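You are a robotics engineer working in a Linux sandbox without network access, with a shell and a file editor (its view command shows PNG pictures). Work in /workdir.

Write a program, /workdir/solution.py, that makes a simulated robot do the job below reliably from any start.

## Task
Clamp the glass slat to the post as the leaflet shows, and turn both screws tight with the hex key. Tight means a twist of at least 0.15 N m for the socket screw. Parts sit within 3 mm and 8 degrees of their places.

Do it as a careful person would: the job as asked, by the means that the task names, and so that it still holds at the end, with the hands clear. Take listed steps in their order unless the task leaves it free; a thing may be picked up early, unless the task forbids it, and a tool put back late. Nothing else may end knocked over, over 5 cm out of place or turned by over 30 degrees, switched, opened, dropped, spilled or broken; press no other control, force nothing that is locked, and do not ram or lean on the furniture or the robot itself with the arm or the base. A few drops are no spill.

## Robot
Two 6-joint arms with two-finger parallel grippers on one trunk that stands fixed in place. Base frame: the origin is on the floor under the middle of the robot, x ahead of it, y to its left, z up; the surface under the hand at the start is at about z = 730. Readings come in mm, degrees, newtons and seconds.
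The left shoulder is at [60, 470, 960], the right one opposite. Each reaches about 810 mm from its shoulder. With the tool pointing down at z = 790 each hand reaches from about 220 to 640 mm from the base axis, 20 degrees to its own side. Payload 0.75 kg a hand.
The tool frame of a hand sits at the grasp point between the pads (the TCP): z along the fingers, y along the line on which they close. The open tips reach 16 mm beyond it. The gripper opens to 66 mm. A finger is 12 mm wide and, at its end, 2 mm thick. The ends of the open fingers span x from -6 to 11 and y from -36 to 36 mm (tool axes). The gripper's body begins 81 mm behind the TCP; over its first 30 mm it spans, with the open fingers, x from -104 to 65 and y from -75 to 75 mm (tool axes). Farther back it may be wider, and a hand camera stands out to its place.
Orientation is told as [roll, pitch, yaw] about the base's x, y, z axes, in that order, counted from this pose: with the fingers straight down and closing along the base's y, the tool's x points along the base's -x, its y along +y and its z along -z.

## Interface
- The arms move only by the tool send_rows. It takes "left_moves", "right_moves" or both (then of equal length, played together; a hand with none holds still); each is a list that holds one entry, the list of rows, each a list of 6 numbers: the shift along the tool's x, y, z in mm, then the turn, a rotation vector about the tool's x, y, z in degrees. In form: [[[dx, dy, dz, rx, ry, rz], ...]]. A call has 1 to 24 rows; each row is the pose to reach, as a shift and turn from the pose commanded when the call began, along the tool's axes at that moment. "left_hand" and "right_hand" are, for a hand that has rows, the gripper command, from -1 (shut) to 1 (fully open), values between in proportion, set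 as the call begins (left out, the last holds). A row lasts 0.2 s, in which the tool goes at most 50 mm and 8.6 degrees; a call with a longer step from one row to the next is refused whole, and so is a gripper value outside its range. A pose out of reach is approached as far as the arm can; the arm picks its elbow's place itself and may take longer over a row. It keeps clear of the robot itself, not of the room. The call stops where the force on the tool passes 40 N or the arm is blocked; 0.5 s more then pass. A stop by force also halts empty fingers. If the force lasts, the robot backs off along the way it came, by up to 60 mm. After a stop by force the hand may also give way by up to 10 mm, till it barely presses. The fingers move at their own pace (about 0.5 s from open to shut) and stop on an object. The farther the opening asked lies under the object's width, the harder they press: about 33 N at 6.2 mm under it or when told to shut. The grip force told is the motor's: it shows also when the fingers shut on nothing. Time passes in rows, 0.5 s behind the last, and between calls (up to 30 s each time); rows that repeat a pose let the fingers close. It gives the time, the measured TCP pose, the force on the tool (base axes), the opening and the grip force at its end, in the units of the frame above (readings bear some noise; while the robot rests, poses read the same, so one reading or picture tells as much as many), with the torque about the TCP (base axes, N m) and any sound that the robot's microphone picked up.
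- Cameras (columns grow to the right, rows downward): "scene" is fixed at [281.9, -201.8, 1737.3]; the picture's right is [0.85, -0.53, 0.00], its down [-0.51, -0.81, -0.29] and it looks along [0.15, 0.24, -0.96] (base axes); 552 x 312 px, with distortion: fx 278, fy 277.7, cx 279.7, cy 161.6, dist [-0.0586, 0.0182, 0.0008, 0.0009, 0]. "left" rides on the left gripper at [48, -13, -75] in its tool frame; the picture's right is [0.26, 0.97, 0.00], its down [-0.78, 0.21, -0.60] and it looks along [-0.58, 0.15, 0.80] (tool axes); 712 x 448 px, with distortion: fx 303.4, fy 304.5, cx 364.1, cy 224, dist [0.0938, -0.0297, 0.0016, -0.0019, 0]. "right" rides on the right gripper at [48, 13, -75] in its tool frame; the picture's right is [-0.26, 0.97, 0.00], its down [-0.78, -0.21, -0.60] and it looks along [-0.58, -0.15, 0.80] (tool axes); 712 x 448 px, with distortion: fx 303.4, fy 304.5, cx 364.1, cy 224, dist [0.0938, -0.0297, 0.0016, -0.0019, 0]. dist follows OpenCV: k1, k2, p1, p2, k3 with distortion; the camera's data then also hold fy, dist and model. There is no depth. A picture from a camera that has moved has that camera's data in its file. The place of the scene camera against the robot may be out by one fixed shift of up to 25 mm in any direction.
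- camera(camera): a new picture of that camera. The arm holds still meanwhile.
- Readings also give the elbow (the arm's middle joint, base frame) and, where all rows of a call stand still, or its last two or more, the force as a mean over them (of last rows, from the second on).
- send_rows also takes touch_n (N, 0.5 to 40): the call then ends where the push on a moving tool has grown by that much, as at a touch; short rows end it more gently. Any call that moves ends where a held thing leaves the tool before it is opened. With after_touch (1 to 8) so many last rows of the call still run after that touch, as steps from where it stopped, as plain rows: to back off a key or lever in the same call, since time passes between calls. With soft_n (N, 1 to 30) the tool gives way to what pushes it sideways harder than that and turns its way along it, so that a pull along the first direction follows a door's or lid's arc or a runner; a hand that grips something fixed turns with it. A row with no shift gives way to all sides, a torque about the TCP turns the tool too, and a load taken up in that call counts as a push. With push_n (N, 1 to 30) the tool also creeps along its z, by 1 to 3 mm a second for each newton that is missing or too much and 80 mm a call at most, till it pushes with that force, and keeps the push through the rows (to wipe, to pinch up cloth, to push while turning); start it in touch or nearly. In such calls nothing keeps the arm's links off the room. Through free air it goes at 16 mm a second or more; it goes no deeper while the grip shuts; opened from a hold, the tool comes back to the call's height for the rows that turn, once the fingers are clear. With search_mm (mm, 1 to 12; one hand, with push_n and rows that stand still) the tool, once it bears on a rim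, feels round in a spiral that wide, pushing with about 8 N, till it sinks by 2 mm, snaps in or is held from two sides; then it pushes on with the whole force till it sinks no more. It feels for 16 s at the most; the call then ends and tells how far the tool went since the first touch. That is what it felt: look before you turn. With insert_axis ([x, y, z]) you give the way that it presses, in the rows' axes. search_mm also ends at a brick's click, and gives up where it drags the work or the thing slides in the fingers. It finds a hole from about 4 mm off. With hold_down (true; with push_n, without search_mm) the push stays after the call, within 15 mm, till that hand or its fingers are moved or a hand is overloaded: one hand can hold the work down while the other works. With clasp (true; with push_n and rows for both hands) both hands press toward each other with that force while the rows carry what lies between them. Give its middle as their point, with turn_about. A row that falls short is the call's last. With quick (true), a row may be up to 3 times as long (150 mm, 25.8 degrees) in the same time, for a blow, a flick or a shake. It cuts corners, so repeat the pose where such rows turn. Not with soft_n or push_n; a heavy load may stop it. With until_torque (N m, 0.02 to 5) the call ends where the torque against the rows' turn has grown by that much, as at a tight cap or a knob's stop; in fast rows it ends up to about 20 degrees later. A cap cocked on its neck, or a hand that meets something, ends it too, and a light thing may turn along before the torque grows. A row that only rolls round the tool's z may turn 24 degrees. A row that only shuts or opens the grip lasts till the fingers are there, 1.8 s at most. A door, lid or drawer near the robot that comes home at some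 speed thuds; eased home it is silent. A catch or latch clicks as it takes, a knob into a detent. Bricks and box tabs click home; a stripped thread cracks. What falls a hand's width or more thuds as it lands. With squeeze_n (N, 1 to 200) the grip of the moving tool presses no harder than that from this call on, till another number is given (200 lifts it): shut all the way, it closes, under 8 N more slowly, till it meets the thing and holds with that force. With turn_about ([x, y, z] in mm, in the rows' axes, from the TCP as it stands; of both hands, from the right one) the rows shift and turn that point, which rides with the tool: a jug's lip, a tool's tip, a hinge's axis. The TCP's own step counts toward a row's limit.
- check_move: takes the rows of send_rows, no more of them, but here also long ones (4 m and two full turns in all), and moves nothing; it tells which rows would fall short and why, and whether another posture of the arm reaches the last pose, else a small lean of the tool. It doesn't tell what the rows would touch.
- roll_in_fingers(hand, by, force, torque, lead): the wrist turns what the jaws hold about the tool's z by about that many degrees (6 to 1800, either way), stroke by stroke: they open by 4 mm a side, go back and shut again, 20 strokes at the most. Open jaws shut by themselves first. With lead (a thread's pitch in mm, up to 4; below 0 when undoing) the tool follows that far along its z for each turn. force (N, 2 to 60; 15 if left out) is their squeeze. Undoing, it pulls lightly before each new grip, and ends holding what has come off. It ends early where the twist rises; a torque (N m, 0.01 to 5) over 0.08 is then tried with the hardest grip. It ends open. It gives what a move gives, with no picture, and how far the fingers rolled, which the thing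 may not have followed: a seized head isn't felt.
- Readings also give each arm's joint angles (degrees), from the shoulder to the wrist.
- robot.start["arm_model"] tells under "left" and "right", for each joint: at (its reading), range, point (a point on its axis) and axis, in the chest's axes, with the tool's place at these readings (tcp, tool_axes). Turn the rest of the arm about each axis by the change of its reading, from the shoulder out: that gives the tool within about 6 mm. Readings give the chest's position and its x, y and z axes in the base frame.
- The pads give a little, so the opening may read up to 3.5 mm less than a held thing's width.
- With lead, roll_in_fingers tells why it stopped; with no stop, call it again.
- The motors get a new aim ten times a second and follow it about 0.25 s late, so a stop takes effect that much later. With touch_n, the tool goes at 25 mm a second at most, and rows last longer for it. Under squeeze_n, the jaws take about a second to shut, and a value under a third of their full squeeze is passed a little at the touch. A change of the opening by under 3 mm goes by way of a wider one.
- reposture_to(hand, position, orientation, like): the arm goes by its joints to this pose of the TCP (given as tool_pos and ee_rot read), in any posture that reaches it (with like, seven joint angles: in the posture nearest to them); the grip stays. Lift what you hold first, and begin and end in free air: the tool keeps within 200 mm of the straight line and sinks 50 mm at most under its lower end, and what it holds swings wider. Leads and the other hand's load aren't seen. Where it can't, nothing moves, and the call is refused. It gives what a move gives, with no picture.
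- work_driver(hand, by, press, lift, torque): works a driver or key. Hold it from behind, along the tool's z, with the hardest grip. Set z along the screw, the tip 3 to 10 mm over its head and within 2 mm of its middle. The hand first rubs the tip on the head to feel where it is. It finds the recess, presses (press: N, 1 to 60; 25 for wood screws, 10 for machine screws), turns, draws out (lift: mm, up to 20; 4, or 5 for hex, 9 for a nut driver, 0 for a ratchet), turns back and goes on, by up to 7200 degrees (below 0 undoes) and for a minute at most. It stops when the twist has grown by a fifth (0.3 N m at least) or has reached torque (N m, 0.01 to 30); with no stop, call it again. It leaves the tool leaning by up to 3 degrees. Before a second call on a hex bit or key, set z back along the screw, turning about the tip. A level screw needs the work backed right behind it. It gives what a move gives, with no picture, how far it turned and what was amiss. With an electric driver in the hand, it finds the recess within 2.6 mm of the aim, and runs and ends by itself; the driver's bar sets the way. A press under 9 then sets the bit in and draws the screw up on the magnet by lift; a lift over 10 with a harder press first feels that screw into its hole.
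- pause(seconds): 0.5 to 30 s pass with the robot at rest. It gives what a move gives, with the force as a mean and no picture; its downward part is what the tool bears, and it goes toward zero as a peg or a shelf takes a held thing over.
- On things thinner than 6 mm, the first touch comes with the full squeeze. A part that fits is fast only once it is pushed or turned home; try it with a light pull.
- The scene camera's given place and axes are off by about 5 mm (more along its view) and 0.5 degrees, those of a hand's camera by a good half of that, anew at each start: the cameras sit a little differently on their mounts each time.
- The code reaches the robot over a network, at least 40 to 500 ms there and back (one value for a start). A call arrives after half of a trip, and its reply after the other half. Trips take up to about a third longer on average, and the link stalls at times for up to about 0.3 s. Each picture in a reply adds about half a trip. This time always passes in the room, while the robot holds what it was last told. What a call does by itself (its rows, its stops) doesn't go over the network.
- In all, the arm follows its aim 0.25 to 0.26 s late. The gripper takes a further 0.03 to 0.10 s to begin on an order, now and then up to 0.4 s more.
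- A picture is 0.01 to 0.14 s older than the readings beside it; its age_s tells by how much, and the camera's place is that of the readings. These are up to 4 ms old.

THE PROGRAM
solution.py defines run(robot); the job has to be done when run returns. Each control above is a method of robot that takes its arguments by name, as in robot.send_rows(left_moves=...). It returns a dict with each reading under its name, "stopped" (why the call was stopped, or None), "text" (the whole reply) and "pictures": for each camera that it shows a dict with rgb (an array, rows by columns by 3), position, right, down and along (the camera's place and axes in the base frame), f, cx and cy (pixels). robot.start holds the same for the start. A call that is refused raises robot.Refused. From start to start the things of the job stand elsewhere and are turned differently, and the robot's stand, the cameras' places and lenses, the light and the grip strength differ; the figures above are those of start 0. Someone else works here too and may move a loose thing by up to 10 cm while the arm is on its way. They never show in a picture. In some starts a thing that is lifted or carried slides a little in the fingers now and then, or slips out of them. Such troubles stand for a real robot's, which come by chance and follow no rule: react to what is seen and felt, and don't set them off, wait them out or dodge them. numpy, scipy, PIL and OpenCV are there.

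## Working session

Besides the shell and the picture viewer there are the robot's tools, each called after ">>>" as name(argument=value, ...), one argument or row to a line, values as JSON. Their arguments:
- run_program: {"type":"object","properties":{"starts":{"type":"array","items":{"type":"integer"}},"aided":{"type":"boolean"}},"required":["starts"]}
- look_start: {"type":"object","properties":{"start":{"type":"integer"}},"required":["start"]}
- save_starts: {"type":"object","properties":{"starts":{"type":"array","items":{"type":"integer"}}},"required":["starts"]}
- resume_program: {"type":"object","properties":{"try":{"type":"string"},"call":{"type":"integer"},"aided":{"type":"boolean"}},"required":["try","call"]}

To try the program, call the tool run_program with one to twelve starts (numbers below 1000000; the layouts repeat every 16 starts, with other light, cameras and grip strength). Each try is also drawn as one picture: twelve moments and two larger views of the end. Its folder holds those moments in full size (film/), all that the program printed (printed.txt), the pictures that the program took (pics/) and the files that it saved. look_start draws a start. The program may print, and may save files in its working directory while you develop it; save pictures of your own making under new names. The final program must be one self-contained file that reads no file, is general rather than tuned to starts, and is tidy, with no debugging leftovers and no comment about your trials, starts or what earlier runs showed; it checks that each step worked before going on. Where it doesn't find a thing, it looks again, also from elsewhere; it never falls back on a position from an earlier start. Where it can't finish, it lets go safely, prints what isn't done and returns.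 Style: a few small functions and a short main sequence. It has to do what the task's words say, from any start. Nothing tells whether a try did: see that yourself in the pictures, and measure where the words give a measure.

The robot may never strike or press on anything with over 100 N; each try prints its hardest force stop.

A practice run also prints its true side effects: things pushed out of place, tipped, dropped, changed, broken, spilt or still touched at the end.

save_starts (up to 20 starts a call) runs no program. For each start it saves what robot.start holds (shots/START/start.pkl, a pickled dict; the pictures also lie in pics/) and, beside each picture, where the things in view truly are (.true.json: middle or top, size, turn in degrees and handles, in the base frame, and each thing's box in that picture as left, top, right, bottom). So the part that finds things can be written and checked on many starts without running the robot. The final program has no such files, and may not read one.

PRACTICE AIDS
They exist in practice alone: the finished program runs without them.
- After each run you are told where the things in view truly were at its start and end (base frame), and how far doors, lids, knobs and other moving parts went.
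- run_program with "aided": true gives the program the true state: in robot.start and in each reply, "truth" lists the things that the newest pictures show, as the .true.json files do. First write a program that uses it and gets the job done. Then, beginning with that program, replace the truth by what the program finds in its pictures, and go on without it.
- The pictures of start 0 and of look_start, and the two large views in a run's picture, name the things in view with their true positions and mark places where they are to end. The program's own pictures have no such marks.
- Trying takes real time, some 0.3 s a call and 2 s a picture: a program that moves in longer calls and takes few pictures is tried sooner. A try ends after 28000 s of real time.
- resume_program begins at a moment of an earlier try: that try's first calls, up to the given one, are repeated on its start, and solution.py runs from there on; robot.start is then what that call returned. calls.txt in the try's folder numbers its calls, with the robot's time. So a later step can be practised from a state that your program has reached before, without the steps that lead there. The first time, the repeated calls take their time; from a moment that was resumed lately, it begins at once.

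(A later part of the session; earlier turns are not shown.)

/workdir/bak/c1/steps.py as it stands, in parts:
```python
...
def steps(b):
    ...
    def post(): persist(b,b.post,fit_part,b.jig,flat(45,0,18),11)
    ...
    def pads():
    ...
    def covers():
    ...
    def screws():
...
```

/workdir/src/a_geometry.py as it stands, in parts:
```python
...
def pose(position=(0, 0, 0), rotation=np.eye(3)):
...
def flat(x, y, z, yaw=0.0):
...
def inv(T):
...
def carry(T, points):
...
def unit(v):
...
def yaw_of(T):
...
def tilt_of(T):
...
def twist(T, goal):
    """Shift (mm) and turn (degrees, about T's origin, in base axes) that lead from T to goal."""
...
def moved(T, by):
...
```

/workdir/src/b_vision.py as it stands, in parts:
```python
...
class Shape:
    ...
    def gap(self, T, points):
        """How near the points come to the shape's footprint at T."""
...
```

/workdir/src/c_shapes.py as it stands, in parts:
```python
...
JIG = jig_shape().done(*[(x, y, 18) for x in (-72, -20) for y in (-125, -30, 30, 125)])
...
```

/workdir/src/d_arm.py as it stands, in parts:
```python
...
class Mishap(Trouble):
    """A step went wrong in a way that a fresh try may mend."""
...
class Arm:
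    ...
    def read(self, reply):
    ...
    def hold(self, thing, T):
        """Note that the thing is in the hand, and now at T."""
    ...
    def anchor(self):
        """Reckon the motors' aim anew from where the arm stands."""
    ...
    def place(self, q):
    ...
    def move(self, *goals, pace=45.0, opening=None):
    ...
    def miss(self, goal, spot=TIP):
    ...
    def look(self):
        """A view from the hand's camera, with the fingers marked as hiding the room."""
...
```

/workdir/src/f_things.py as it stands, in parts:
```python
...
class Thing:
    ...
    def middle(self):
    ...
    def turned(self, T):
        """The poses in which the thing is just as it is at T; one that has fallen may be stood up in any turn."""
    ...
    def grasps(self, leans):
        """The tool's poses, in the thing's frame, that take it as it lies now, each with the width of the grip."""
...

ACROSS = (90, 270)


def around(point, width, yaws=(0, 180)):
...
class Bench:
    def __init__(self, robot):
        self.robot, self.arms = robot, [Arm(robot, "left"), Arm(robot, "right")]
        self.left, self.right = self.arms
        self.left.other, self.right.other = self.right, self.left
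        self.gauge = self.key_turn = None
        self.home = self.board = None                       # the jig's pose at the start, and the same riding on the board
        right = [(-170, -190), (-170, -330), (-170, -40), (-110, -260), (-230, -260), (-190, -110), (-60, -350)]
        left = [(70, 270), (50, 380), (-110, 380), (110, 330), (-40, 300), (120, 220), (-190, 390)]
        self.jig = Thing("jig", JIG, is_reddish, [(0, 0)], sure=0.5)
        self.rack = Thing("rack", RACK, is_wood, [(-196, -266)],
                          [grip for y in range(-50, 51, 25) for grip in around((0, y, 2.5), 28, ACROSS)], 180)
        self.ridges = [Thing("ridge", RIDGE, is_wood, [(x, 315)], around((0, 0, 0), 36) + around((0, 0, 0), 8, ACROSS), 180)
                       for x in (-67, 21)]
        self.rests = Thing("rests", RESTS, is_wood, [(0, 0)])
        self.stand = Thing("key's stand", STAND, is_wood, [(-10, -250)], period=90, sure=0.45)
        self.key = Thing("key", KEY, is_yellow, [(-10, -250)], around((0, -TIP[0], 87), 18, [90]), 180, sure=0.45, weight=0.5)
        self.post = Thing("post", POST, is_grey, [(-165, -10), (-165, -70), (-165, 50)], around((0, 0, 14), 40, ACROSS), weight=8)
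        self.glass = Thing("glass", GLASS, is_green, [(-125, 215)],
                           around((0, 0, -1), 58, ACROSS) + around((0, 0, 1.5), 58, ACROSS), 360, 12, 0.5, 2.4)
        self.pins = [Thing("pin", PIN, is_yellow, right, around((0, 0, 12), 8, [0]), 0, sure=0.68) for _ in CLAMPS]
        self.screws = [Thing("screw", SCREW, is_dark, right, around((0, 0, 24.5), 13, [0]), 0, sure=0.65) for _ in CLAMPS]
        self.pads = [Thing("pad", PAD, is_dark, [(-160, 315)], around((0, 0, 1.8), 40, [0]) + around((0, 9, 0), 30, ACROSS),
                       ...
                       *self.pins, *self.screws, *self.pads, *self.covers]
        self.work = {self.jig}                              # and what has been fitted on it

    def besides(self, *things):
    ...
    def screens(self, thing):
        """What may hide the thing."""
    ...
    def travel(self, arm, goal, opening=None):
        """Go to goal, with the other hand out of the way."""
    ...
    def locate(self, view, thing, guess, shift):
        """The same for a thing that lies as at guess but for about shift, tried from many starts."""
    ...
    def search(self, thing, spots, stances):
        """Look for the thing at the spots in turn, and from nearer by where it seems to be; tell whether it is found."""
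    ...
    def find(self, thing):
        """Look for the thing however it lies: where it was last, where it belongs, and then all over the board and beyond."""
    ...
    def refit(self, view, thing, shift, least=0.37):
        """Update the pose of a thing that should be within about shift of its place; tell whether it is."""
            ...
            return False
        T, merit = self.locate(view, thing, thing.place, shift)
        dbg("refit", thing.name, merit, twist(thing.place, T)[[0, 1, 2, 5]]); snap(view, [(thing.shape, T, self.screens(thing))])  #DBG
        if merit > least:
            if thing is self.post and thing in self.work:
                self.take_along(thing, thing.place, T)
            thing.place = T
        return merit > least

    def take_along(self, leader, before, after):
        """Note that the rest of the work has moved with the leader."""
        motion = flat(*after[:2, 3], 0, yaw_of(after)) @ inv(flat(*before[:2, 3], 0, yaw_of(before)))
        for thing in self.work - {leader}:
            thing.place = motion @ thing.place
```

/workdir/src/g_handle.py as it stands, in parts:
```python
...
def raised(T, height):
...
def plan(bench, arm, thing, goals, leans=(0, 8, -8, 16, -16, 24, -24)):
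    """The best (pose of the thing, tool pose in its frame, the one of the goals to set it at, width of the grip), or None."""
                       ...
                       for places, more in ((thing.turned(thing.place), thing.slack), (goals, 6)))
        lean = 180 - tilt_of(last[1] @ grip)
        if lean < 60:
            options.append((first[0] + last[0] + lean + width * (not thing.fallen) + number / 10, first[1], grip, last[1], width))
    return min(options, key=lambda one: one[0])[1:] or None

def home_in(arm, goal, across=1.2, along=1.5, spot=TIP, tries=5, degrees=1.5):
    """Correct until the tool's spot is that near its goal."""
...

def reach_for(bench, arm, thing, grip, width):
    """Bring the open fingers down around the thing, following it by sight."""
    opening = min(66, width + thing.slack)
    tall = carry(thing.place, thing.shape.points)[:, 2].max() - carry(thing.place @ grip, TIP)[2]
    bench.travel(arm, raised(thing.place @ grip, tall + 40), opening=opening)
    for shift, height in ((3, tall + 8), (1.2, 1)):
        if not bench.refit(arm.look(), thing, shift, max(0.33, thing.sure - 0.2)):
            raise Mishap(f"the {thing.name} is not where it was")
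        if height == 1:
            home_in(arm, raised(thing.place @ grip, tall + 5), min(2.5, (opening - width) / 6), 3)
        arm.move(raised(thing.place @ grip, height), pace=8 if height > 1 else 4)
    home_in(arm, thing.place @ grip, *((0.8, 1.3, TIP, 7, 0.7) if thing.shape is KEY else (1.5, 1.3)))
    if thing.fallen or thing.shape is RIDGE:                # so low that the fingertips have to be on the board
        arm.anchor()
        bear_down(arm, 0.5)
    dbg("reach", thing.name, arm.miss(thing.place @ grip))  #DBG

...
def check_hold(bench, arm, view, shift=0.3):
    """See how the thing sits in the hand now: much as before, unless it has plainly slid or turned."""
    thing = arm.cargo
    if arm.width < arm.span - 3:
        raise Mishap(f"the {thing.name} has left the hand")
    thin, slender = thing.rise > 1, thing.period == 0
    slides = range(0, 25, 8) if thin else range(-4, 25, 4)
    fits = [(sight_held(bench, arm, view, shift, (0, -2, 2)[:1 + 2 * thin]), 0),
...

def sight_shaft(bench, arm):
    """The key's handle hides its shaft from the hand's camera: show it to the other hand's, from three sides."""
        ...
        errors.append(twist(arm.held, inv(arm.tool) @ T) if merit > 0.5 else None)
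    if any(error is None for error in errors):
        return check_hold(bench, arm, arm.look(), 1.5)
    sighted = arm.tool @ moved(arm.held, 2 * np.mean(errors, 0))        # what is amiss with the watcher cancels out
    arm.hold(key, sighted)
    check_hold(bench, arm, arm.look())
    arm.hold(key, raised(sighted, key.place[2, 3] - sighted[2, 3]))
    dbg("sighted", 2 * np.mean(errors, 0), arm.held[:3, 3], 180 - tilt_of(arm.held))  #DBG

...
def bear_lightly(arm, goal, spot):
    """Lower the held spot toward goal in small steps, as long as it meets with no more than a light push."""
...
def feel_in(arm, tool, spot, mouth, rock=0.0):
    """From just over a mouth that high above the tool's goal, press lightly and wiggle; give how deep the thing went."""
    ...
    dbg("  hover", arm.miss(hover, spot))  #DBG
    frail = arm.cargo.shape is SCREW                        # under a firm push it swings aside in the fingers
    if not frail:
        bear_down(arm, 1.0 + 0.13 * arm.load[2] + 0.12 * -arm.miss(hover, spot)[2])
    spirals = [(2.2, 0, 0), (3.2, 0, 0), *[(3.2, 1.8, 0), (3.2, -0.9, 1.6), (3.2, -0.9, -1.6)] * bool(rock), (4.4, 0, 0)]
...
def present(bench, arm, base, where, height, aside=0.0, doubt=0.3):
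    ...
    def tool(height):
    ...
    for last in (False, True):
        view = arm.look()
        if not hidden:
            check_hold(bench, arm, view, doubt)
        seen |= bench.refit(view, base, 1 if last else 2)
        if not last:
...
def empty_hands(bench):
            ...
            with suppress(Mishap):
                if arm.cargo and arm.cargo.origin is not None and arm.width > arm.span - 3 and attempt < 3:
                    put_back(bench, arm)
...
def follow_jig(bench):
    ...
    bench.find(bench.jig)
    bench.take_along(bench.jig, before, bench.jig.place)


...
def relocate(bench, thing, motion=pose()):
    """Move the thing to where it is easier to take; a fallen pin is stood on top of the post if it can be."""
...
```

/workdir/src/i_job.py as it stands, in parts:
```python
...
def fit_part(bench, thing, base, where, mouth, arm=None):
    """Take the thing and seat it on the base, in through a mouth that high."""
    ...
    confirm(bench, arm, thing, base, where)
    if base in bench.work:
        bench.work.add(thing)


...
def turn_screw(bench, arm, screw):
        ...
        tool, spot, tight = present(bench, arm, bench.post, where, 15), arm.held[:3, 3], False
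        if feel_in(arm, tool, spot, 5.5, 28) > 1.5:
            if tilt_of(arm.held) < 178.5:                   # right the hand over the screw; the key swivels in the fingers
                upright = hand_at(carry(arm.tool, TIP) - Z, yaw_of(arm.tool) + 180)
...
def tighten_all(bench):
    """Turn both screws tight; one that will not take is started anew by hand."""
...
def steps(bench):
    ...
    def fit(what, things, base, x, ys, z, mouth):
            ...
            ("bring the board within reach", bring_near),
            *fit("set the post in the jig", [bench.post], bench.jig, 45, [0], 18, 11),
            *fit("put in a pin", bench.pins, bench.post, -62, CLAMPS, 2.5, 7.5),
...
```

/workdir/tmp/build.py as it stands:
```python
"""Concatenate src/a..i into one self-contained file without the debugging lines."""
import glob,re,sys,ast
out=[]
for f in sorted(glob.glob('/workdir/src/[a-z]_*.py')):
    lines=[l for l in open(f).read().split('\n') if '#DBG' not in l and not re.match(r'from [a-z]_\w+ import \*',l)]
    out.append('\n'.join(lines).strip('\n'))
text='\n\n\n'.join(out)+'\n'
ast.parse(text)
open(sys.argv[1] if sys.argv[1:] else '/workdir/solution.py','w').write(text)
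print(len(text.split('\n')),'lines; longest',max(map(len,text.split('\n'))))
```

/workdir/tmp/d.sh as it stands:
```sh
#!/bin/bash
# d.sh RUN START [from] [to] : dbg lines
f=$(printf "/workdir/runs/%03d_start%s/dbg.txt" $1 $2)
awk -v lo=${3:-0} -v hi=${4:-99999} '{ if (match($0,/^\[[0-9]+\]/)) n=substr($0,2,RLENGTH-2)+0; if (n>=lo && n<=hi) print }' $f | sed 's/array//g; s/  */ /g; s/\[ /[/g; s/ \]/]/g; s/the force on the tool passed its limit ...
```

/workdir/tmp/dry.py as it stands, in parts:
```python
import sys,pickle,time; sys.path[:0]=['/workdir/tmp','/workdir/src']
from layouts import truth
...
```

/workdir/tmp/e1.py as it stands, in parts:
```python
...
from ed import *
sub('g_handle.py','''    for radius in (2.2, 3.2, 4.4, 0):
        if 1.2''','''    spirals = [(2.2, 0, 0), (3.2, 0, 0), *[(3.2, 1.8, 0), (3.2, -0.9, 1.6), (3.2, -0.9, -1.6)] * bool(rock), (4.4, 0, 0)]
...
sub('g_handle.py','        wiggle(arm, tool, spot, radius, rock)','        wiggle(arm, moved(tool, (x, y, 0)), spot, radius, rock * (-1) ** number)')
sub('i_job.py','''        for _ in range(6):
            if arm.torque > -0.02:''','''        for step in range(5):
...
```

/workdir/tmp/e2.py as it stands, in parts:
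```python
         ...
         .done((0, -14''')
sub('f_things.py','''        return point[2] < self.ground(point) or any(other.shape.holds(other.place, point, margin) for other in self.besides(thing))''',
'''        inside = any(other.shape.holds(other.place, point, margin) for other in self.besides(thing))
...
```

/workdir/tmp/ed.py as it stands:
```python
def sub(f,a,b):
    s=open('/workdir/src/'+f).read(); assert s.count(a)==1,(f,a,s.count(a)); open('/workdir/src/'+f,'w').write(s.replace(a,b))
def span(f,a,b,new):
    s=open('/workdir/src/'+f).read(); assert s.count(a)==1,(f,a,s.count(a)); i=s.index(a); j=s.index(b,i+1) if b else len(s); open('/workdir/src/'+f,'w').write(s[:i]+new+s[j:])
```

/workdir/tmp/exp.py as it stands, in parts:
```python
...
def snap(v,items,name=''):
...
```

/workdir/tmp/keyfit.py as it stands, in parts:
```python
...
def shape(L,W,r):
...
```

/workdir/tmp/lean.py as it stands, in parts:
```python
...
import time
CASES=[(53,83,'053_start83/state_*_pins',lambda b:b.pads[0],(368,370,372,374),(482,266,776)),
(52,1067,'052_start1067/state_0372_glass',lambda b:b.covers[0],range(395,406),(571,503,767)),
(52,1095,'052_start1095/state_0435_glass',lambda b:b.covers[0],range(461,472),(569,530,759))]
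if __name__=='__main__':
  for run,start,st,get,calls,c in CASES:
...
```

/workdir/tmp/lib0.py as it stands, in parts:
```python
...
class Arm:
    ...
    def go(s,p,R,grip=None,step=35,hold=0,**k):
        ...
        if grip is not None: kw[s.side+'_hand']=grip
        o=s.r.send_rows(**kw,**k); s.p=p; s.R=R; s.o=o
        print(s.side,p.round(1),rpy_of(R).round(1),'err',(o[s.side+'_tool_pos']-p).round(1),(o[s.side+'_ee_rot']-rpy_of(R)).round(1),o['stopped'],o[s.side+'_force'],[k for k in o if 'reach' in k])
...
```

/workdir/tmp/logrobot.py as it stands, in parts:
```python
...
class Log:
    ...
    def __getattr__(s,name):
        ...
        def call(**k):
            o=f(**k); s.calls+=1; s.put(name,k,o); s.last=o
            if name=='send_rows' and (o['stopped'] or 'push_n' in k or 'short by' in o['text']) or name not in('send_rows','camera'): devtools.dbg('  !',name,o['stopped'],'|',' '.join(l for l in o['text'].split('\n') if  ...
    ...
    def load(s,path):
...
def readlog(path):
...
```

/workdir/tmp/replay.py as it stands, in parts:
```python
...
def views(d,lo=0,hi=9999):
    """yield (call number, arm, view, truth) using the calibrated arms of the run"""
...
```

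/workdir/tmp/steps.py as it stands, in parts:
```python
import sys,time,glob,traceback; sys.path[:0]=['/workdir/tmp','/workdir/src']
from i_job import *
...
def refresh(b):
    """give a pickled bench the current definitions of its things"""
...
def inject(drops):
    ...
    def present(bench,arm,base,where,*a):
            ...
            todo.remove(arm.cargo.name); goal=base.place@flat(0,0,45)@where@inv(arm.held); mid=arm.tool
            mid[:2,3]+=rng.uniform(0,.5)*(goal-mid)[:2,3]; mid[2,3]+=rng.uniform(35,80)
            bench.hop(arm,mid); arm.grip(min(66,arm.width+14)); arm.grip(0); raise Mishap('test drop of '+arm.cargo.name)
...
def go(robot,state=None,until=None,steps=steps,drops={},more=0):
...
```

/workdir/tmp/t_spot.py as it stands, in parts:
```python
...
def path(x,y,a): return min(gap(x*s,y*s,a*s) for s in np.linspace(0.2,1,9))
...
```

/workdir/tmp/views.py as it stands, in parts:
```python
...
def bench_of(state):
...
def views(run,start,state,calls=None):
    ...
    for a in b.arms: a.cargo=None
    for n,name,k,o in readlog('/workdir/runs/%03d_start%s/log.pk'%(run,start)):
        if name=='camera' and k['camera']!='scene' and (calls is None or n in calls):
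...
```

```bash
cd /workdir && python3 - <<'E'
import sys; sys.path[:0]=['/workdir/tmp']
from ed import *
span('f_things.py','''        if merit > least:
            if thing is self.post''',None,'''        if merit > least:
            if thing is self.post and np.linalg.norm((thing.place - self.jig.place @ POST_SEAT)[:3, 3]) < 7:
                self.shove(thing.place, T)
            thing.place = T
        return merit > least

    def shove(self, before, after):
        """Note that the jig, with all that is on it, has moved as from the one pose to the other."""
        before, after = (flat(*T[:2, 3], 0, yaw_of(T)) for T in (before, after))
        for thing in [thing for thing in self.besides() if JIG.gap(self.jig.place, thing.middle[None]) < 0]:
            thing.place = after @ inv(before) @ thing.place
''')
sub('f_things.py','''        self.work = {self.jig}                              # and what has been fitted on it
''','')
sub('f_things.py','''ACROSS = (90, 270)
''','''ACROSS = (90, 270)
POST_SEAT = flat(45, 0, 18)                                 # in the jig's frame
''')
sub('i_job.py','''    if base in bench.work:
        bench.work.add(thing)
''','')
sub('i_job.py','''*fit("set the post in the jig", [bench.post], bench.jig, 45, [0], 18, 11),''','''("set the post in the jig", persist, bench.post, fit_part, bench.jig, POST_SEAT, 11),''')
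sub('g_handle.py','''    bench.take_along(bench.jig, before, bench.jig.place)
''','''    after, bench.jig.place = bench.jig.place, before
    bench.shove(before, after)
''')
# approach of a rolled hand
span('g_handle.py','def reach_for(','    home_in(arm, thing.place @ grip, *((0.8','''def reach_for(bench, arm, thing, grip, width):
    """Bring the open fingers down around the thing, square to the line on which they close, following it by sight."""
    def over(height):
        across = (thing.place @ grip)[:3, 1]
        return moved(thing.place @ grip, height * unit(Z - across[2] * across))

    opening = min(66, width + thing.slack)
    tall = carry(thing.place, thing.shape.points)[:, 2].max() - carry(thing.place @ grip, TIP)[2]
    bench.travel(arm, over(tall + 40), opening=opening)
    for shift, height in ((3, tall + 8), (1.2, 1)):
        if not bench.refit(arm.look(), thing, shift, max(0.33, thing.sure - 0.2)):
            raise Mishap(f"the {thing.name} is not where it was")
        if height == 1:
            home_in(arm, over(tall + 5), min(2.5, (opening - width) / 6), 3)
        arm.move(over(height), pace=8 if height > 1 else 4)
''')
sub('g_handle.py','''        lean = 180 - tilt_of(last[1] @ grip)
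        if lean < 60:
            options.append((first[0] + last[0] + lean + width * (not thing.fallen) + number / 10, first[1], grip, last[1], width))
''','''        lean, cant = 180 - tilt_of(last[1] @ grip), max(0, abs((first[1] @ grip)[2, 1]) - 0.2)
        if lean < 60:
            cost = first[0] + last[0] + lean + 60 * cant + width * (not thing.fallen) + number / 10
            options.append((cost, first[1], grip, last[1], width))
''')
# holding test
sub('g_handle.py','''    if arm.width < arm.span - 3:
        raise''','''    if arm.width < arm.span / 2:
        raise''')
sub('g_handle.py','arm.width > arm.span - 3 and attempt < 3','arm.width > arm.span / 2 and attempt < 3')
E
cat > tmp/lean3.py <<'E'
from lean import *
import g_handle
def take(b,arm,th,grip,w,*a): print('  take',arm.side,'lean',round(180-tilt_of(grip)),'hand tilt',round(180-tilt_of(th.place@grip)),'w',w); arm.cargo=th
def set_down(b,arm,goal): print('  ->',goal[:3,3]); arm.cargo=None
g_handle.take=take; g_handle.set_down=set_down
for (run,start,st,get,calls,c),ns,where in zip(CASES,((370,372,374,368),(397,399,401,403),(463,465,467,469)),(flat(-62,-62,10),flat(-33,-62,20),flat(-33,-62,20))):
    V=list(views(run,start,st,ns)); b=V[0][1]; V={n:v for n,_,_,v,_ in V}; seq=iter([V[n] for n in ns]*2); th=get(b); th.origin=th.place
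    b.behold=lambda *a,**k:next(seq); th.place=flat(*(np.array(c)+(15,20,60))); t=time.time()
    import f_things; f_things.dbg=print
    ok=b.search(th,[np.r_[th.middle[:2],BOARD+15]]*3,[(BOARD,'leaning'),(BOARD+18,'leaning')]); print(start,ok,th.middle-c,time.time()-t)
    if ok:
        way=plan(b,b.left,th,th.turned(b.post.place@where)); print('  direct',way and (round(180-tilt_of(way[1])),round(180-tilt_of(way[0]@way[1])),way[3]))
        try: relocate(b,th)
        except Trouble as e: print(e)
E
python3 tmp/lean3.py & python3 tmp/dry.py 0 1 2 3 4 5 6 7; wait
```

```text
0 stow:0 stow:0 l:0 r:0 jig[502. 365.] pad:16 key l:0 r:0 jig[533.  10.] 1.0
1 stow:0 stow:0 l:0 r:0 jig[502. 365.] cover:8 key l:0 r:0 jig[533. -40.] 1.0
2 stow:0 stow:0 l:0 r:0 jig[502. 365.] key l:0 r:0 jig[533. -40.] 1.0
3 stow:0 stow:0 l:0 r:0 jig[502. 365.] take(l,cover,[740. 285.],lean 28 w44) ->[347. 244.] take(l,cover,[471. 750.],lean 8 w44) ->[512. 577.] key l:0 r:0 jig[583.  10.] 3.5
4 stow:0 stow:0 l:10 r:0 jig[502. 365.] cover:16 key l:0 r:0 jig[583. -90.] 1.0
5 stow:0 stow:0 l:0 r:0 jig[502. 365.] key l:0 r:0 jig[583.  10.] 1.0
6 stow:0 stow:0 l:0 r:10 jig[502. 365.] cover:8 key l:0 r:0 jig[583.  60.] 1.0
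7 stow:0 stow:0 l:0 r:0 jig[502. 365.] key l:0 r:0 jig[533. -40.] 1.0
find pad 0 0.7210479546558689 [486.01 273.05 772.35]
  close 0.6159722773665381 [485.71 273.1  772.8 ] -1 42 0.8081213009676763 0.818117201993508
83 True [ 3.67  5.08 -0.98] 22.676074028015137
  direct None
  take left lean 36 hand tilt 6 w 30
  -> [335.1  247.18 741.94]
find cover 0 0.42084365651045613 [554.71 488.48 773.01]
  close 0.3319299419307046 [553.43 489.64 769.6 ] -178 37 0.5193948575652905 0.5489192463322868
find cover 1 0.339415236311272 [593.27 512.87 775.34]
find cover 2 0.4544053004229451 [635.24 586.04 752.99]
  close 0.3626819701415291 [581.57 515.53 771.93] -93 19 0.48625023342581464 0.3602455961705178
1067 False [-1.5  20.   70.15] 140.6522204875946
find cover 0 0.5508840746129442 [561.16 521.48 749.11]
  close 0.31531376896222374 [562.41 520.9  749.17] -164 25 0.4318034775001704 0.6673537059086379
find cover 1 0.4644811815028157 [561.28 521.05 750.5 ]
  close 0.545038513247549 [560.83 520.3  751.05] -164 26 0.6731642360897733 0.6501265402708787
1095 True [ 7.67 -0.85 -1.15] 100.78904104232788
  direct (0, 26, 44)
  take left lean 8 hand tilt 24 w 44
  -> [550.18 570.67 743.76]
```

```bash
cd /workdir && python3 - <<'E'
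import sys; sys.path[:0]=['/workdir/tmp']
from ed import *
sub('g_handle.py','''range(0, 25, 8) if thin else range(-4, 25, 4)''','''range(0, 25, 8) if thin else range(-12 if thing.shape is KEY else -4, 25, 4)''')
E
cat > tmp/kh.py <<'E'
from views import *
import g_handle,inspect,copy
def one(run,start):
    st=glob.glob('/workdir/runs/%03d_start%s/state_*_screws.pkl'%(run,start))[0]; first=int(st.split('state_')[1][:4])
    log=(x for x in readlog('/workdir/runs/%03d_start%s/log.pk'%(run,start)) if x[0]>first)
    class R:
        def nxt(s,name):
            s.n,nm,k,s.o=next(log); assert nm==name,(s.n,nm,name); return s.o
        def camera(s,camera): return s.nxt('camera')
        def send_rows(s,**k): return s.nxt('send_rows')
    r=R()
    class U(pickle.Unpickler):
        def persistent_load(_,i): return r
    b=U(open(st,'rb')).load(); refresh(b); a=b.left; look=a.look; out=[]
    def hook():
        v=look(); who=inspect.stack()[1].function
        if a.cargo and who in('present','sight_shaft'):
            t=[t for t in r.o.get('truth') or [] if 'key' in t['name']]; held=a.held; m=[]
            g_handle.dbg=lambda *x:m.extend(x[2:4]); span=a.span; a.span=0; check_hold(b,a,v); a.span=span; g_handle.dbg=lambda *x:0
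            if t: out.append((r.n,who[0],carry(a.tool@held,54*Z)[2]-t[0]['centre'][2],carry(b.key.place,54*Z)[2]-t[0]['centre'][2],*m))
            a.held=held; b.key.place=a.tool@held
        return v
    a.look=hook
    try: tighten_all(b)
    except (Exception,StopIteration) as e: print('end',repr(e)[:80])
    print(run,start,' '.join('%s%+.0f>%+.0f(%.2f)'%(w,x,y,m2) for n,w,x,y,m1,m2 in out),flush=True)
for s in sys.argv[1:]: one(*map(int,s.split('_')))
E
(python3 tmp/kh.py 53_79 53_80 53_82 53_84 52_1001 52_1028 | grep -v "^A screw\|^Setb" > tmp/o1.txt &  python3 tmp/kh.py 53_85 53_86 52_1003 52_1004 52_1036 52_1046 52_1083 | grep -v "^A screw\|^Setb" > tmp/o2.txt; wait); cat tmp/o1.txt tmp/o2.txt | sed 's/(0\./(./g'
```

```text
end AssertionError((601, 'camera', 'send_rows'))
53 79 
end AssertionError((689, 'camera', 'send_rows'))
53 80 s-1>-0(.65) p-0>-0(.71) p+0>+1(.73) s-6>+1(.87) p-0>-0(.85) p+1>+1(.88) s-3>-3(.53) p-4>-0(.66) p-3>+0(.63)
53 82 s-1>-1(.61) p-1>+1(.73) p-0>-0(.65) s-2>-2(.67) p-2>+1(.73) p-1>-1(.66) s-7>+0(.73) p+1>+1(.72) p+1>+1(.81) s-0>+1(.74) p+1>+1(.88) p+2>+2(.87) s+1>+1(.58) p+0>+0(.69) p+0>+0(.67)
end AssertionError((718, 'send_rows', 'camera'))
53 84 s-0>-2(.65) p-1>+2(.70) p-2>-2(.64)
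end AssertionError((764, 'camera', 'send_rows'))
52 1001 s-1>-1(.53) p-1>-0(.60) p-0>-0(.61) s-4>+2(.73) p+2>+1(.73) p+2>+1(.80)
end AssertionError((803, 'camera', 'send_rows'))
52 1028 s+0>+1(.68) p+1>+1(.79) p+1>+1(.62)
53 85 s-1>+0(.68) p+0>+1(.73) p+1>+1(.71) s-3>+1(.82) p+1>+1(.81) p+1>+1(.80) s-1>-0(.54) p-1>-1(.63) p-0>-0(.73) s-1>+1(.65) p+0>+0(.70) p+0>+1(.80) s+2>-4(.62) p-3>-3(.59) p-2>-2(.57) s-7>-0(.73) p+1>+1(.77) p+1>+1(.67)
53 86 s-1>-0(.68) p+0>+0(.76) p+1>+1(.65) s-0>-0(.59) p+0>+1(.80) p+0>+1(.80) s-0>+0(.76) p+1>+1(.69) p+1>+1(.69)
end AssertionError((718, 'camera', 'send_rows'))
52 1003 s-1>+0(.61) p+1>+1(.68) p+1>+1(.66) s-5>+1(.61) p+0>+0(.66) p+1>+1(.71)
end AssertionError((802, 'camera', 'send_rows'))
52 1004 s-2>-0(.80) p+0>+0(.69) p+1>+1(.78)
end AssertionError((782, 'send_rows', 'camera'))
52 1036 s-1>-1(.58) p-1>+1(.78) p-0>+2(.76) s+1>+1(.62) p+0>+0(.73) p+1>+1(.63)
end AssertionError((682, 'camera', 'send_rows'))
52 1046 s-2>+1(.78) p+1>+1(.82) p+0>+0(.65)
end Trouble('no grip serves to take the key')
52 1083 
```

```bash
cd /workdir && cat > tmp/ph.py <<'E'
from views import *
import g_handle,inspect,copy
def one(run,start):
  out=[]
  for k,nm in enumerate(('covers','screw1')):
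    st=glob.glob('/workdir/runs/%03d_start%s/state_*_%s.pkl'%(run,start,nm))[0]; first=int(st.split('state_')[1][:4])
    log=(x for x in readlog('/workdir/runs/%03d_start%s/log.pk'%(run,start)) if x[0]>first)
    class R:
        def nxt(s,name):
            s.n,nm,k,s.o=next(log); assert nm==name,(s.n,nm,name); return s.o
        def camera(s,camera): return s.nxt('camera')
        def send_rows(s,**k): return s.nxt('send_rows')
    r=R()
    class U(pickle.Unpickler):
        def persistent_load(_,i): return r
    b=U(open(st,'rb')).load(); refresh(b); a=b.left; look=a.look
    def hook():
        v=look(); who=inspect.stack()[1].function
        if who in('present','confirm'):
            T,m=b.locate(v,b.post,b.post.place@flat(4,-4,0,1.5),2); d=(T-b.post.place)[:2,3]; out.append('%s%+.1f,%+.1f(%.2f)'%(who[0],*d,m))
        return v
    a.look=hook
    try: fit_part(b,b.screws[k],b.covers[k],pose(),20)
    except (Exception,StopIteration) as e: out.append('end')
    out.append('|')
  print(start,*out,flush=True)
for s in sys.argv[1:]: one(*map(int,s.split('_')))
E
(python3 tmp/ph.py 53_79 53_80 53_82  > tmp/o1.txt &  python3 tmp/ph.py 53_84 53_85 53_86 > tmp/o2.txt; wait); cat tmp/o1.txt tmp/o2.txt | sed 's/(0\./(./g'
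```

```text
79 p+0.4,-0.1(.66) p+0.9,-3.8(.52) p+0.8,-4.0(.47) c+0.4,-5.0(.55) | p-1.3,-3.2(.54) p+3.3,+0.0(.29) p-0.2,-0.9(.42) c+0.6,-0.9(.44) |
80 p-0.4,-3.1(.66) p-0.1,-3.1(.44) p+0.2,-3.1(.50) c-0.5,-3.1(.51) | p+1.0,-4.3(.50) p-1.3,-1.3(.70) p-0.9,-2.5(.66) c+8.1,-3.3(.38) |
82 p-0.6,-2.5(.58) p-0.3,+0.4(.77) p-0.2,-0.6(.59) end | p+0.2,-4.2(.63) p-0.8,-2.3(.75) p-0.5,-0.9(.74) c-0.4,-1.5(.75) |
84 p-1.5,-2.9(.61) p-1.3,-2.7(.47) p-1.2,-5.0(.50) c-0.2,-4.4(.47) | p+1.2,-7.8(.58) p+1.6,-3.6(.59) p+1.5,-2.2(.67) c+1.6,-3.1(.57) |
85 p-0.2,-3.4(.54) p+0.1,+0.3(.73) p-0.6,-3.5(.55) c-0.6,-3.1(.59) | p-1.1,-3.5(.54) p-2.4,+0.2(.79) p-2.2,+0.1(.74) c-0.4,-0.4(.38) |
86 p+0.0,-2.1(.70) p+0.2,+0.1(.75) p+0.0,-3.0(.51) c-0.9,-4.1(.54) | p+0.7,-4.5(.63) p-0.6,-1.8(.69) p-0.6,-1.9(.63) c-0.6,-3.1(.64) |
```

```bash
cd /workdir && sed -n '/^class Shape/,/^class View/p' src/b_vision.py; sed -n 1,32p src/c_shapes.py; cat > tmp/pj.py <<'E'
from views import *
rng=np.random.default_rng(0)
def cases(run,start):
    d='%03d_start%s'%(run,start); b0,_=bench_of(d+'/state_*_pins'); num=lambda nm:int(glob.glob(f'/workdir/runs/{d}/state_*_{nm}.pkl')[0].split('state_')[1][:4])
    n0,n1,n2=num('pins'),num('covers'),num('tight'); ns=[]; bel={}
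    for l in open(f'/workdir/runs/{d}/dbg.txt'):
        w=l.replace('[',' ').replace(']',' ').split()
        if len(w)>2 and w[0].isdigit() and w[1]=='refit' and w[2] in('post','cover') and n1<int(w[0])<n2: ns.append(int(w[0]))
    ns=sorted(set(ns))[::2]; out=[]; T0=None
    for n,b,a,v,tr in views(run,start,d+'/state_*_screws',set(ns)|{n0}):
        t=[t for t in tr if 'post' in t['name']]
        if not t: continue
        T=flat(*t[0]['centre'][:2],0,t[0]['yaw'])
        if T0 is None: T0=T; continue
        key=any('key' in t['name'] and t['centre'][2]>850 for t in tr)
        M=T@inv(T0); post=M@b0.post.place
        pl=[M@b0.jig.place if th is b.jig else post@inv(b.post.place)@th.place if JIG.gap(b.jig.place,th.middle[None])<0 else th.place for th in b.things]
        if key: pl[b.things.index(b.key)]=a.tool@inv(b.key.grasps([0])[0][0])
        if n<num('screws'):
            for s in b.screws: pl[b.things.index(s)]=None
        yield n,b,v,pl,key
if __name__=='__main__':
  for s in sys.argv[1:]:
    R=[]
    for n,b,v,pl,key in cases(*map(int,s.split('_'))):
        keep=[t.place for t in b.things]; row=[key]; pert=flat(*rng.uniform(-4,4,2),0,rng.uniform(-1,1))
        for way in('p','j','jp'):
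            for t,T in zip(b.things,pl): t.place=T
            true=b.post.place; b.shove(true,true@pert); hole=(-33,62*np.sign(carry(inv(true),b.left.tool[:3,3])[1]),0)
            if 'j' in way:
                T,m=b.locate(v,b.jig,b.jig.place,2); b.shove(b.jig.place,T)
            if 'p' in way: b.post.place,m=b.locate(v,b.post,b.post.place,2 if way=='p' else 1)
            row+=[*(carry(b.post.place,hole)-carry(true,hole))[:2],m]
        for t,T in zip(b.things,keep): t.place=T
        R.append(row)
    R=np.array(R); np.set_printoptions(precision=2)
    for k in(0,1): x=R[R[:,0]==k,1:]; print(s,'key' if k else 'scr',len(x),'mean',x.mean(0),'sd',x.std(0)[[0,1,3,4,6,7]],flush=True)
E
(python3 tmp/pj.py 53_79 53_80 53_82  > tmp/o1.txt &  python3 tmp/pj.py 53_84 53_85 53_86 > tmp/o2.txt; wait); cat tmp/o1.txt tmp/o2.txt
```

```text
class Shape:
    """Sample points on the edges of a rigid thing, and the blocks that hide what lies behind it.
    due: so many points are expected to show, and a pose that hides them counts for less."""

    def __init__(self, spacing=3.0, due=0):
        self.spacing, self.due, self.blocks = spacing, due, []
        self.edges = np.zeros((0, 14))          # point, tangent, two face normals, rounding, weight

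    def add(self, points, tangents, face_a, face_b, rounding=0.0, weight=1.0):
        n = len(points)
        columns = [np.broadcast_to(np.asarray(v, float), (n, 3)) for v in (points, tangents, face_a, face_b)]
        self.edges = np.vstack([self.edges, np.hstack(columns + [np.full((n, 2), (rounding, weight))])])
        return self

    def line(self, a, b, face_a, face_b, rounding=0.0, weight=1.0, count=None):
        a, b = np.array(a, float), np.array(b, float)
        count = count or max(2, round(np.linalg.norm(b - a) / self.spacing))
        points = a + (b - a) * ((np.arange(count) + 0.5) / count)[:, None]
        return self.add(points, unit(b - a), face_a, face_b, rounding, weight)

    def box(self, low, high, rounding=0.0, weight=1.0):
        self.blocks.append((np.add(low, 0.3 * rounding), np.subtract(high, 0.3 * rounding)))
        ends = np.array([low, high], float) + [[rounding], [-rounding]]
        for k in range(3):
            i, j = (k + 1) % 3, (k + 2) % 3
            for u in (0, 1):
                for v in (0, 1):
                    a = np.zeros(3)
                    a[i], a[j], a[k] = ends[u, i], ends[v, j], ends[0, k]
                    b = a + np.eye(3)[k] * (ends[1, k] - ends[0, k])
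                    self.line(a, b, np.eye(3)[i] * (2 * u - 1), np.eye(3)[j] * (2 * v - 1), rounding, weight)
        return self

    def ring(self, centre, radius, face=Z, outer=False, weight=1.0, count=20):
        """The rim of a hole, or with outer the end of a rod."""
        angle = np.arange(count) * 2 * np.pi / count
        out = np.c_[np.cos(angle), np.sin(angle), np.zeros(count)]
        return self.add(centre + radius * out, np.cross(Z, out), face, out if outer else face, 0, weight)

    def rod(self, low, high, radius):
        for side in (radius, -radius):
            self.line(low * Z, high * Z, 0 * Z, 0 * Z, side)
        return self

    def core(self, low, high, *halves):
        """Blocks without edges, inside a rod."""
        self.blocks += [(np.array([-x, -y, low]), np.array([x, y, high])) for x, y in zip(halves, halves[::-1])]
        return self

    def done(self, *skin):
        """Finish the shape with some points that show its colour."""
        self.skin, self.points = np.array(skin, float), self.edges[:, :3]
        self.low, self.high = self.points.min(0), self.points.max(0)
        self.middle, self.radius = (self.low + self.high) / 2, np.linalg.norm(self.high - self.low) / 2
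        return self

    def weigh(self, factor, where):
        """Count so much more, or less, on the edges whose points (x, y, z) pass the test."""
        self.edges[where(*self.edges[:, :3].T), 13] *= factor
        return self

    def gap(self, T, points):
        """How near the points come to the shape's footprint at T."""
        return (abs(carry(inv(T), points) - self.middle) - (self.high - self.low) / 2)[:, :2].max(1).min()

    def holds(self, T, points, margin=0.0):
        """Whether any of the points is inside the shape at T, or within margin beside it."""
        points, margin = carry(inv(T), np.atleast_2d(points)), (margin, margin, 0)
        return any(((low - margin < points) & (points < high + margin)).all(1).any() for low, high in self.blocks)

    def outline(self, eye):
        """Points and tangents of the edges as they show from eye, and their weights (0: hidden)."""
        point, tangent, face_a, face_b = (self.edges[:, i:i + 3] for i in (0, 3, 6, 9))
        rounding, weight = self.edges[:, 12], self.edges[:, 13]
        view = unit(eye - point)
        a, b = (face_a * view).sum(1), (face_b * view).sum(1)
        rod = ~face_a.any(1)
        across, middle = unit(np.cross(tangent, view)), unit(face_a + face_b)
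        across *= np.where((across * middle).sum(1) < 0, -1, 1)[:, None]
        crease = (a > 0) & (b > 0)
        point = point + rounding[:, None] * np.where(crease[:, None], middle, across)
        shown = rod | (np.maximum(a, b) > 0.05)
        sharp = np.interp(crease * rounding, (0.5, 1.5, 3, 3.5), (1, 0.2, 0.2, 0))
        return point, tangent, weight * shown * sharp * ~self.hides(eye, point)

    def hides(self, eye, points, margin=-0.25):
        hidden = np.zeros(len(points), bool)
        step = 1 / (eye - points + 1e-9)
        for low, high in self.blocks:
            a, b = (low - margin - points) * step, (high + margin - points) * step
            enter, leave = np.minimum(a, b).max(1), np.maximum(a, b).min(1)
            hidden |= (enter < leave) & (leave > 0) & (enter < 1)
        return hidden


class View:
from b_vision import *

# ---------------------------------------------------------------- the things (x away from the robot as assembled)

TABLE, BOARD = 730.0, 742.0
CREAM = np.array([155.0, 144, 121])                         # the board's colour, to which the cameras are balanced
CLAMPS = (-62, 62)                                          # along the post
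HOLES = (45.3, 15.1, -15.1, -45.3)                          # along the rack


def jig_shape():
    shape = Shape(6).box((-85, -145, 0), (85, 145, 18), 2.2)
    shape.spacing = 4
    for side in (-1, 1):
        for x0, x1, y0, y1, top in ((-57.5, -44.5, 47.6, 76.5, 34), (10.4, 24.5, 92, 112, 29),
                                    (65.5, 79.6, 92, 112, 29), (31, 59, 115.7, 131.6, 29)):
            shape.box((x0, min(side * y0, side * y1), 18), (x1, max(side * y0, side * y1), top), weight=0.6)
    return shape


def post_shape():
    shape = Shape(5).box((-20, -115, 0), (20, 115, 40), 1.9)
    shape.spacing = 3
    for y in CLAMPS:
        shape.box((-45.9, y - 21.9, 0), (-20, y + 21.9, 20), 0.3).box((-77.9, y - 21.9, 0), (-46, y + 21.9, 10), 0.3)
        shape.ring((-33, y, 20), 4.2).ring((-62, y, 10), 4.4)
    return shape


def finger_shape(width):
    shape = Shape()
    for side in (-1, 1):
53_79 scr 4 mean [0.66 1.1  0.54 0.12 1.04 0.66 0.69 0.35 0.55] sd [0.29 1.72 1.14 0.82 0.27 0.66]
53_79 key 11 mean [ 1.08  0.21  0.77  1.08 -0.31  0.62  1.03 -0.77  0.75] sd [0.39 2.75 0.41 1.46 0.41 1.32]
53_80 scr 4 mean [-0.61  0.05  0.63 -0.69 -0.33  0.72 -0.58 -0.05  0.66] sd [0.18 1.64 0.55 0.11 0.16 0.36]
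53_80 key 4 mean [ 0.07 -1.12  0.88  0.13 -0.59  0.69  0.07 -0.57  0.89] sd [0.21 1.21 0.21 0.22 0.18 0.31]
53_82 scr 4 mean [-0.03  0.1   0.67 -1.33  0.46  0.79 -0.    0.    0.66] sd [0.68 1.19 0.26 0.55 0.67 0.27]
53_82 key 4 mean [ 1.   -0.21  0.84 -0.43  0.58  0.75  0.95  0.53  0.85] sd [0.36 1.66 0.31 0.27 0.28 0.87]
53_84 scr 4 mean [0.01 0.75 0.58 0.43 1.09 0.72 0.01 0.74 0.63] sd [0.97 0.87 1.73 0.25 1.   0.78]
53_84 key 6 mean [-0.06 -0.    0.82 -0.38  0.09  0.71 -0.08 -0.07  0.83] sd [0.37 1.63 0.13 1.42 0.35 0.96]
53_85 scr 4 mean [-0.1   0.79  0.7  -0.05 -0.05  0.78 -0.08  0.12  0.73] sd [0.51 1.31 0.9  0.22 0.54 0.19]
53_85 key 4 mean [0.92 0.31 0.79 0.02 0.15 0.72 0.73 1.14 0.72] sd [0.49 1.77 0.44 0.46 0.68 0.48]
53_86 scr 4 mean [-0.67 -0.07  0.73 -0.7   0.51  0.76 -0.64  0.35  0.75] sd [0.26 0.76 1.14 0.49 0.25 0.24]
53_86 key 2 mean [ 0.54  2.09  0.74 -1.02  1.26  0.73  0.48  1.96  0.73] sd [0.39 0.55 0.02 0.6  0.34 0.45]
```

```bash
cd /workdir && grep -h "fitted post" runs/05*/dbg.txt runs/046*/dbg.txt | tr -d '[]' | awk '{printf "%s,%s,%s ",$4,$5,$9}'; echo; python3 - <<'E'
import sys; sys.path[:0]=['/workdir/tmp']
from ed import *
span('f_things.py','''        T, merit = self.locate(view, thing, thing.place, shift)
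        dbg("refit"''','''    def shove(''','''        seated = thing is self.post and np.linalg.norm((thing.place - self.jig.place @ POST_SEAT)[:3, 3]) < 7
        if seated:                                          # the jig tells best where it is along its length
            T, merit = self.locate(view, self.jig, self.jig.place, 2)
            if merit > 0.5:
                self.shove(self.jig.place, T)
                shift = 1
        T, merit = self.locate(view, thing, thing.place, shift)
        dbg("refit", thing.name, merit, twist(thing.place, T)[[0, 1, 2, 5]]); snap(view, [(thing.shape, T, self.screens(thing))])  #DBG
        if merit > least:
            if seated:
                self.shove(thing.place, T)
            thing.place = T
        return merit > least

''')
span('g_handle.py','''    if any(error is None for error in errors):''','''    dbg("sighted"''','''    if any(error is None for error in errors):
        return check_hold(bench, arm, arm.look(), 1.5)
    arm.hold(key, arm.tool @ moved(arm.held, 2 * np.mean(errors, 0)))   # what is amiss with the watcher cancels out
''')
sub('g_handle.py','''        view = arm.look()
        if not hidden:
            check_hold(bench, arm, view, doubt)
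        seen |=''','''        view, sighted = arm.look(), arm.cargo.place
        check_hold(bench, arm, view, 0.3 if hidden else doubt)
        if hidden:                                          # this view tells no more than the key's height
            arm.hold(arm.cargo, raised(sighted, arm.cargo.place[2, 3] - sighted[2, 3]))
        if base.shape is COVER:
            bench.refit(view, bench.post, 2)
        seen |=''')
sub('g_handle.py','''    frail = arm.cargo.shape is SCREW                        # under a firm push it swings aside in the fingers
    if not frail:
''','''    frail = arm.cargo.shape in (SCREW, KEY)                 # under a firm push these swing aside in the fingers
    if frail:
        bear_lightly(arm, raised(rim, -enough), spot)
        rim = raised(rim, max(0, -arm.miss(rim, spot)[2]))
    else:
''')
sub('i_job.py','''        if feel_in(arm, tool, spot, 5.5, 28) > 1.5:
''','''        if np.linalg.norm(spot - 102 * Z) > 15:
            raise Mishap("the key has shifted in the fingers")
        if feel_in(arm, tool, spot, 5.5, 28) > 1.5:
''')
E
sed -n '/^def present/,/^def buckled/p' src/g_handle.py
```

```text
-0.22,-0.18,-0.01 -0.26,0.48,0.01 -0.76,-0.43,-0.09 -0.68,-0.18,-0.2 -0.07,0.11,0. -0.37,-0.39,-0.02 -0.36,0.54,-0.11 -0.13,0.22,-0.26 -0.08,0.17,-0.17 -0.47,0.75,-0.15 0.25,0.22,0.21 -0.17,-0.16,0.02 -0.28,1.55,-0.17 -0.45,0.25,-0.04 -0.32,0.35,-0.08 -0.69,-0.15,0. -0.17,-0.08,-0.03 -0.52,0.13,-0.17 0.16,0.28,-0.05 -0.17,-0.24,0.11 -0.82,0.83,-0.34 -0.49,-0.14,-0.19 -0.64,0.97,0.06 -0.35,-0.25,0.01 -0.07,-0.37,0.15 -0.04,-0.18,-0.5 -0.41,0.32,-0.17 -0.35,0.9,-0.19 -0.5,0.48,-0.05 -0.78,-0.17,0.04 -0.1,0.66,-0.11 
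def present(bench, arm, base, where, height, aside=0.0, doubt=0.3):
    """Bring the held thing that high over its place (where, in the base's frame), looking at both on the way;
    give the tool's pose that will set it there."""
    def tool(height):
        return base.place @ flat(aside, 0, height) @ where @ inv(arm.held)

    hidden = arm.cargo.shape is KEY and tilt_of(arm.held) > 160
    if hidden:
        sight_shaft(bench, arm)
    if base.shape is COVER:                                 # a screw's tilt in the fingers shows best before the bright jig
        bench.travel(arm, moved(tool(0), carry(bench.jig.place, (-55, 0, 100)) - carry(base.place @ where, 0 * Z)))
        check_hold(bench, arm, arm.look(), 1.5)
        doubt = 0.3
    bench.travel(arm, tool(height + 22))
    seen = base in (bench.jig, bench.stand)                 # what is set on these hides most of them
    for last in (False, True):
        view, sighted = arm.look(), arm.cargo.place
        check_hold(bench, arm, view, 0.3 if hidden else doubt)
        if hidden:                                          # this view tells no more than the key's height
            arm.hold(arm.cargo, raised(sighted, arm.cargo.place[2, 3] - sighted[2, 3]))
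        if base.shape is COVER:
            bench.refit(view, bench.post, 2)
        seen |= bench.refit(view, base, 1 if last else 2)
        if not last:
            arm.move(tool(height), pace=6)
    if not seen:
        raise Mishap(f"the {base.name} is not where it was")
    return base.place @ where @ inv(arm.held)


def buckled(bench, arm):
```

```bash
cd /workdir && mkdir -p bak/c9 && cp src/*.py bak/c9/
cat > solution.py <<'E'
import sys; sys.path[:0]=['/workdir/tmp','/workdir/src']
from steps import *
def run(robot):
    def st(b):
        for a in b.arms: a.read(robot.start); a.anchor()
        p=b.pads[0]; p.origin=p.place; p.place=flat(489,292,815)
        S=steps(b); what,f,*args=S[7]
        def g(b,*args): b.find(p); f(b,*args)
        S[7]=(what,g,*args); return S
    go(robot,state='053_start83/state_*_pins',until='pad1',steps=st)
E
```

```text
(no output)
```

>>> resume_program(
  try="053_start83",
  call=364,
  aided=true,
)

```text
start 83: the program ran to its end; ended at 957 s after 89 calls; force stops 0; side effects: none; picture: runs/054_start83/film.png
truly, at the start (base frame, mm): clamp post middle [402.0, 10.0, 762.0], turned -90.0 degrees; glass slat middle [458.0, 225.0, 758.0], turned 0.0 degrees; safety pin middle [393.0, -163.0, 754.0], turned 66.0 degrees; rubber pad middle [388.0, 325.0, 753.0], turned -90.0 degrees; clamp cover middle [724.0, 283.0, 746.0], turned -84.0 degrees; safety pin middle [322.0, -215.0, 754.0], turned 119.0 degrees; rubber pad middle [458.0, 325.0, 753.0], turned -90.0 degrees; clamp cover middle [566.0, 403.0, 751.0], turned 119.0 degrees; socket screw middle [455.0, -189.0, 759.0], turned -16.0 degrees; socket screw middle [328.0, -373.0, 759.0], turned -121.0 degrees; cream job board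 middle [513.0, 10.0, 758.0], turned -90.0 degrees; clamping jig middle [583.0, 10.0, 759.0], turned -90.0 degrees; hex key middle [573.0, -240.0, 796.0], turned -90.0 degrees
truly, at the end (base frame, mm): clamp post middle [521.0, 348.0, 780.0], turned -91.0 degrees; glass slat middle [385.0, 567.0, 758.0], turned -2.0 degrees; safety pin middle [487.0, 287.0, 775.0], turned 100.0 degrees; rubber pad middle [487.0, 287.0, 773.0], turned -91.0 degrees; clamp cover middle [715.0, 280.0, 739.0], turned -78.0 degrees; rubber pad middle [388.0, 668.0, 753.0], turned -92.0 degrees; clamp cover middle [502.0, 741.0, 751.0], turned 117.0 degrees; clamping jig middle [505.0, 349.0, 759.0], turned -92.0 degrees; cream job board middle [432.0, 352.0, 758.0], turned -91.0 degrees; hex key middle [484.0, 99.0, 796.0], turned -91.0 degrees; cloth middle [602.0, -561.0, 741.0]
```

```bash
cd /workdir && W=130 bash tmp/d.sh 54 83 360 410 | grep -v "refit\|find"; sed -i 's/rng.uniform(0,.5)\*(goal-mid)\[:2,3\]; mid\[2,3\]+=rng.uniform(35,80)/rng.uniform(.65,1)*(goal-mid)[:2,3]; mid[2,3]=goal[2,3]+rng.uniform(0,15)/' tmp/steps.py && sed -i "s/            o=f(\*\*k); s.calls+=1/            assert s.calls<1120\n            o=f(**k); s.calls+=1/" tmp/logrobot.py && cat > solution.py <<'E'
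import sys; sys.path[:0]=['/workdir/tmp','/workdir/src']
from steps import *
def run(robot): go(robot, drops={87:['pad'],88:['pad'],89:['cover'],90:['cover']})
E
grep -n "uniform" tmp/steps.py | cut -c1-150; python3 tmp/dry.py 0; python3 tmp/build.py tmp/sol_c9.py
```

```text
[360] close 0.41 [488.46 292.33 779.72] 1 16 0.63 0.82
[384] close 0.67 [487.57 292.16 783.71] 1 15 0.87 0.8
[391] reach pad [0.48 -0.39 0.89 0.12 -0.14 -0.03]
[393] width 38.8 40
[394] gripped 0.5 [-0.87 -0.08 0.73 0. 0.04 -0.08] [-1.71 -0.08 -0.04]
[395] lift [-2.64 0.64 -1.73 -0.03 0.26 -0.23]
[398] hold pad 0.51 0.51 38.8 [-0.07 -0.03 -0.26 0.01 -0.01 0.04]
[400] hold pad 0.47 0.47 38.8 [-0.02 -0.01 0.36 -0. -0.01 -0.22]
[404] hover [-0.34 -0.95 0.86 -0.05 -0.15 0.35]
[406] feel 2.2 [0.84 -0.99 5.35 -0.34 -0.54 0.27] [1.1 -0.8 2.1]
[408] home [-1.2 0.63 -7.61 0.21 0.26 -0.27] [-4.9 0.6 12.9]
[410] home [-1.05 1.17 -4.82 0.13 0.46 -0.24] [-4.1 0.9 14.2]
29:            mid[:2,3]+=rng.uniform(.65,1)*(goal-mid)[:2,3]; mid[2,3]=goal[2,3]+rng.uniform(0,15)
0 stow:0 stow:0 l:0 r:0 jig[502. 365.] pad:16 key l:0 r:0 jig[533.  10.] 0.9
1863 lines; longest 131
```

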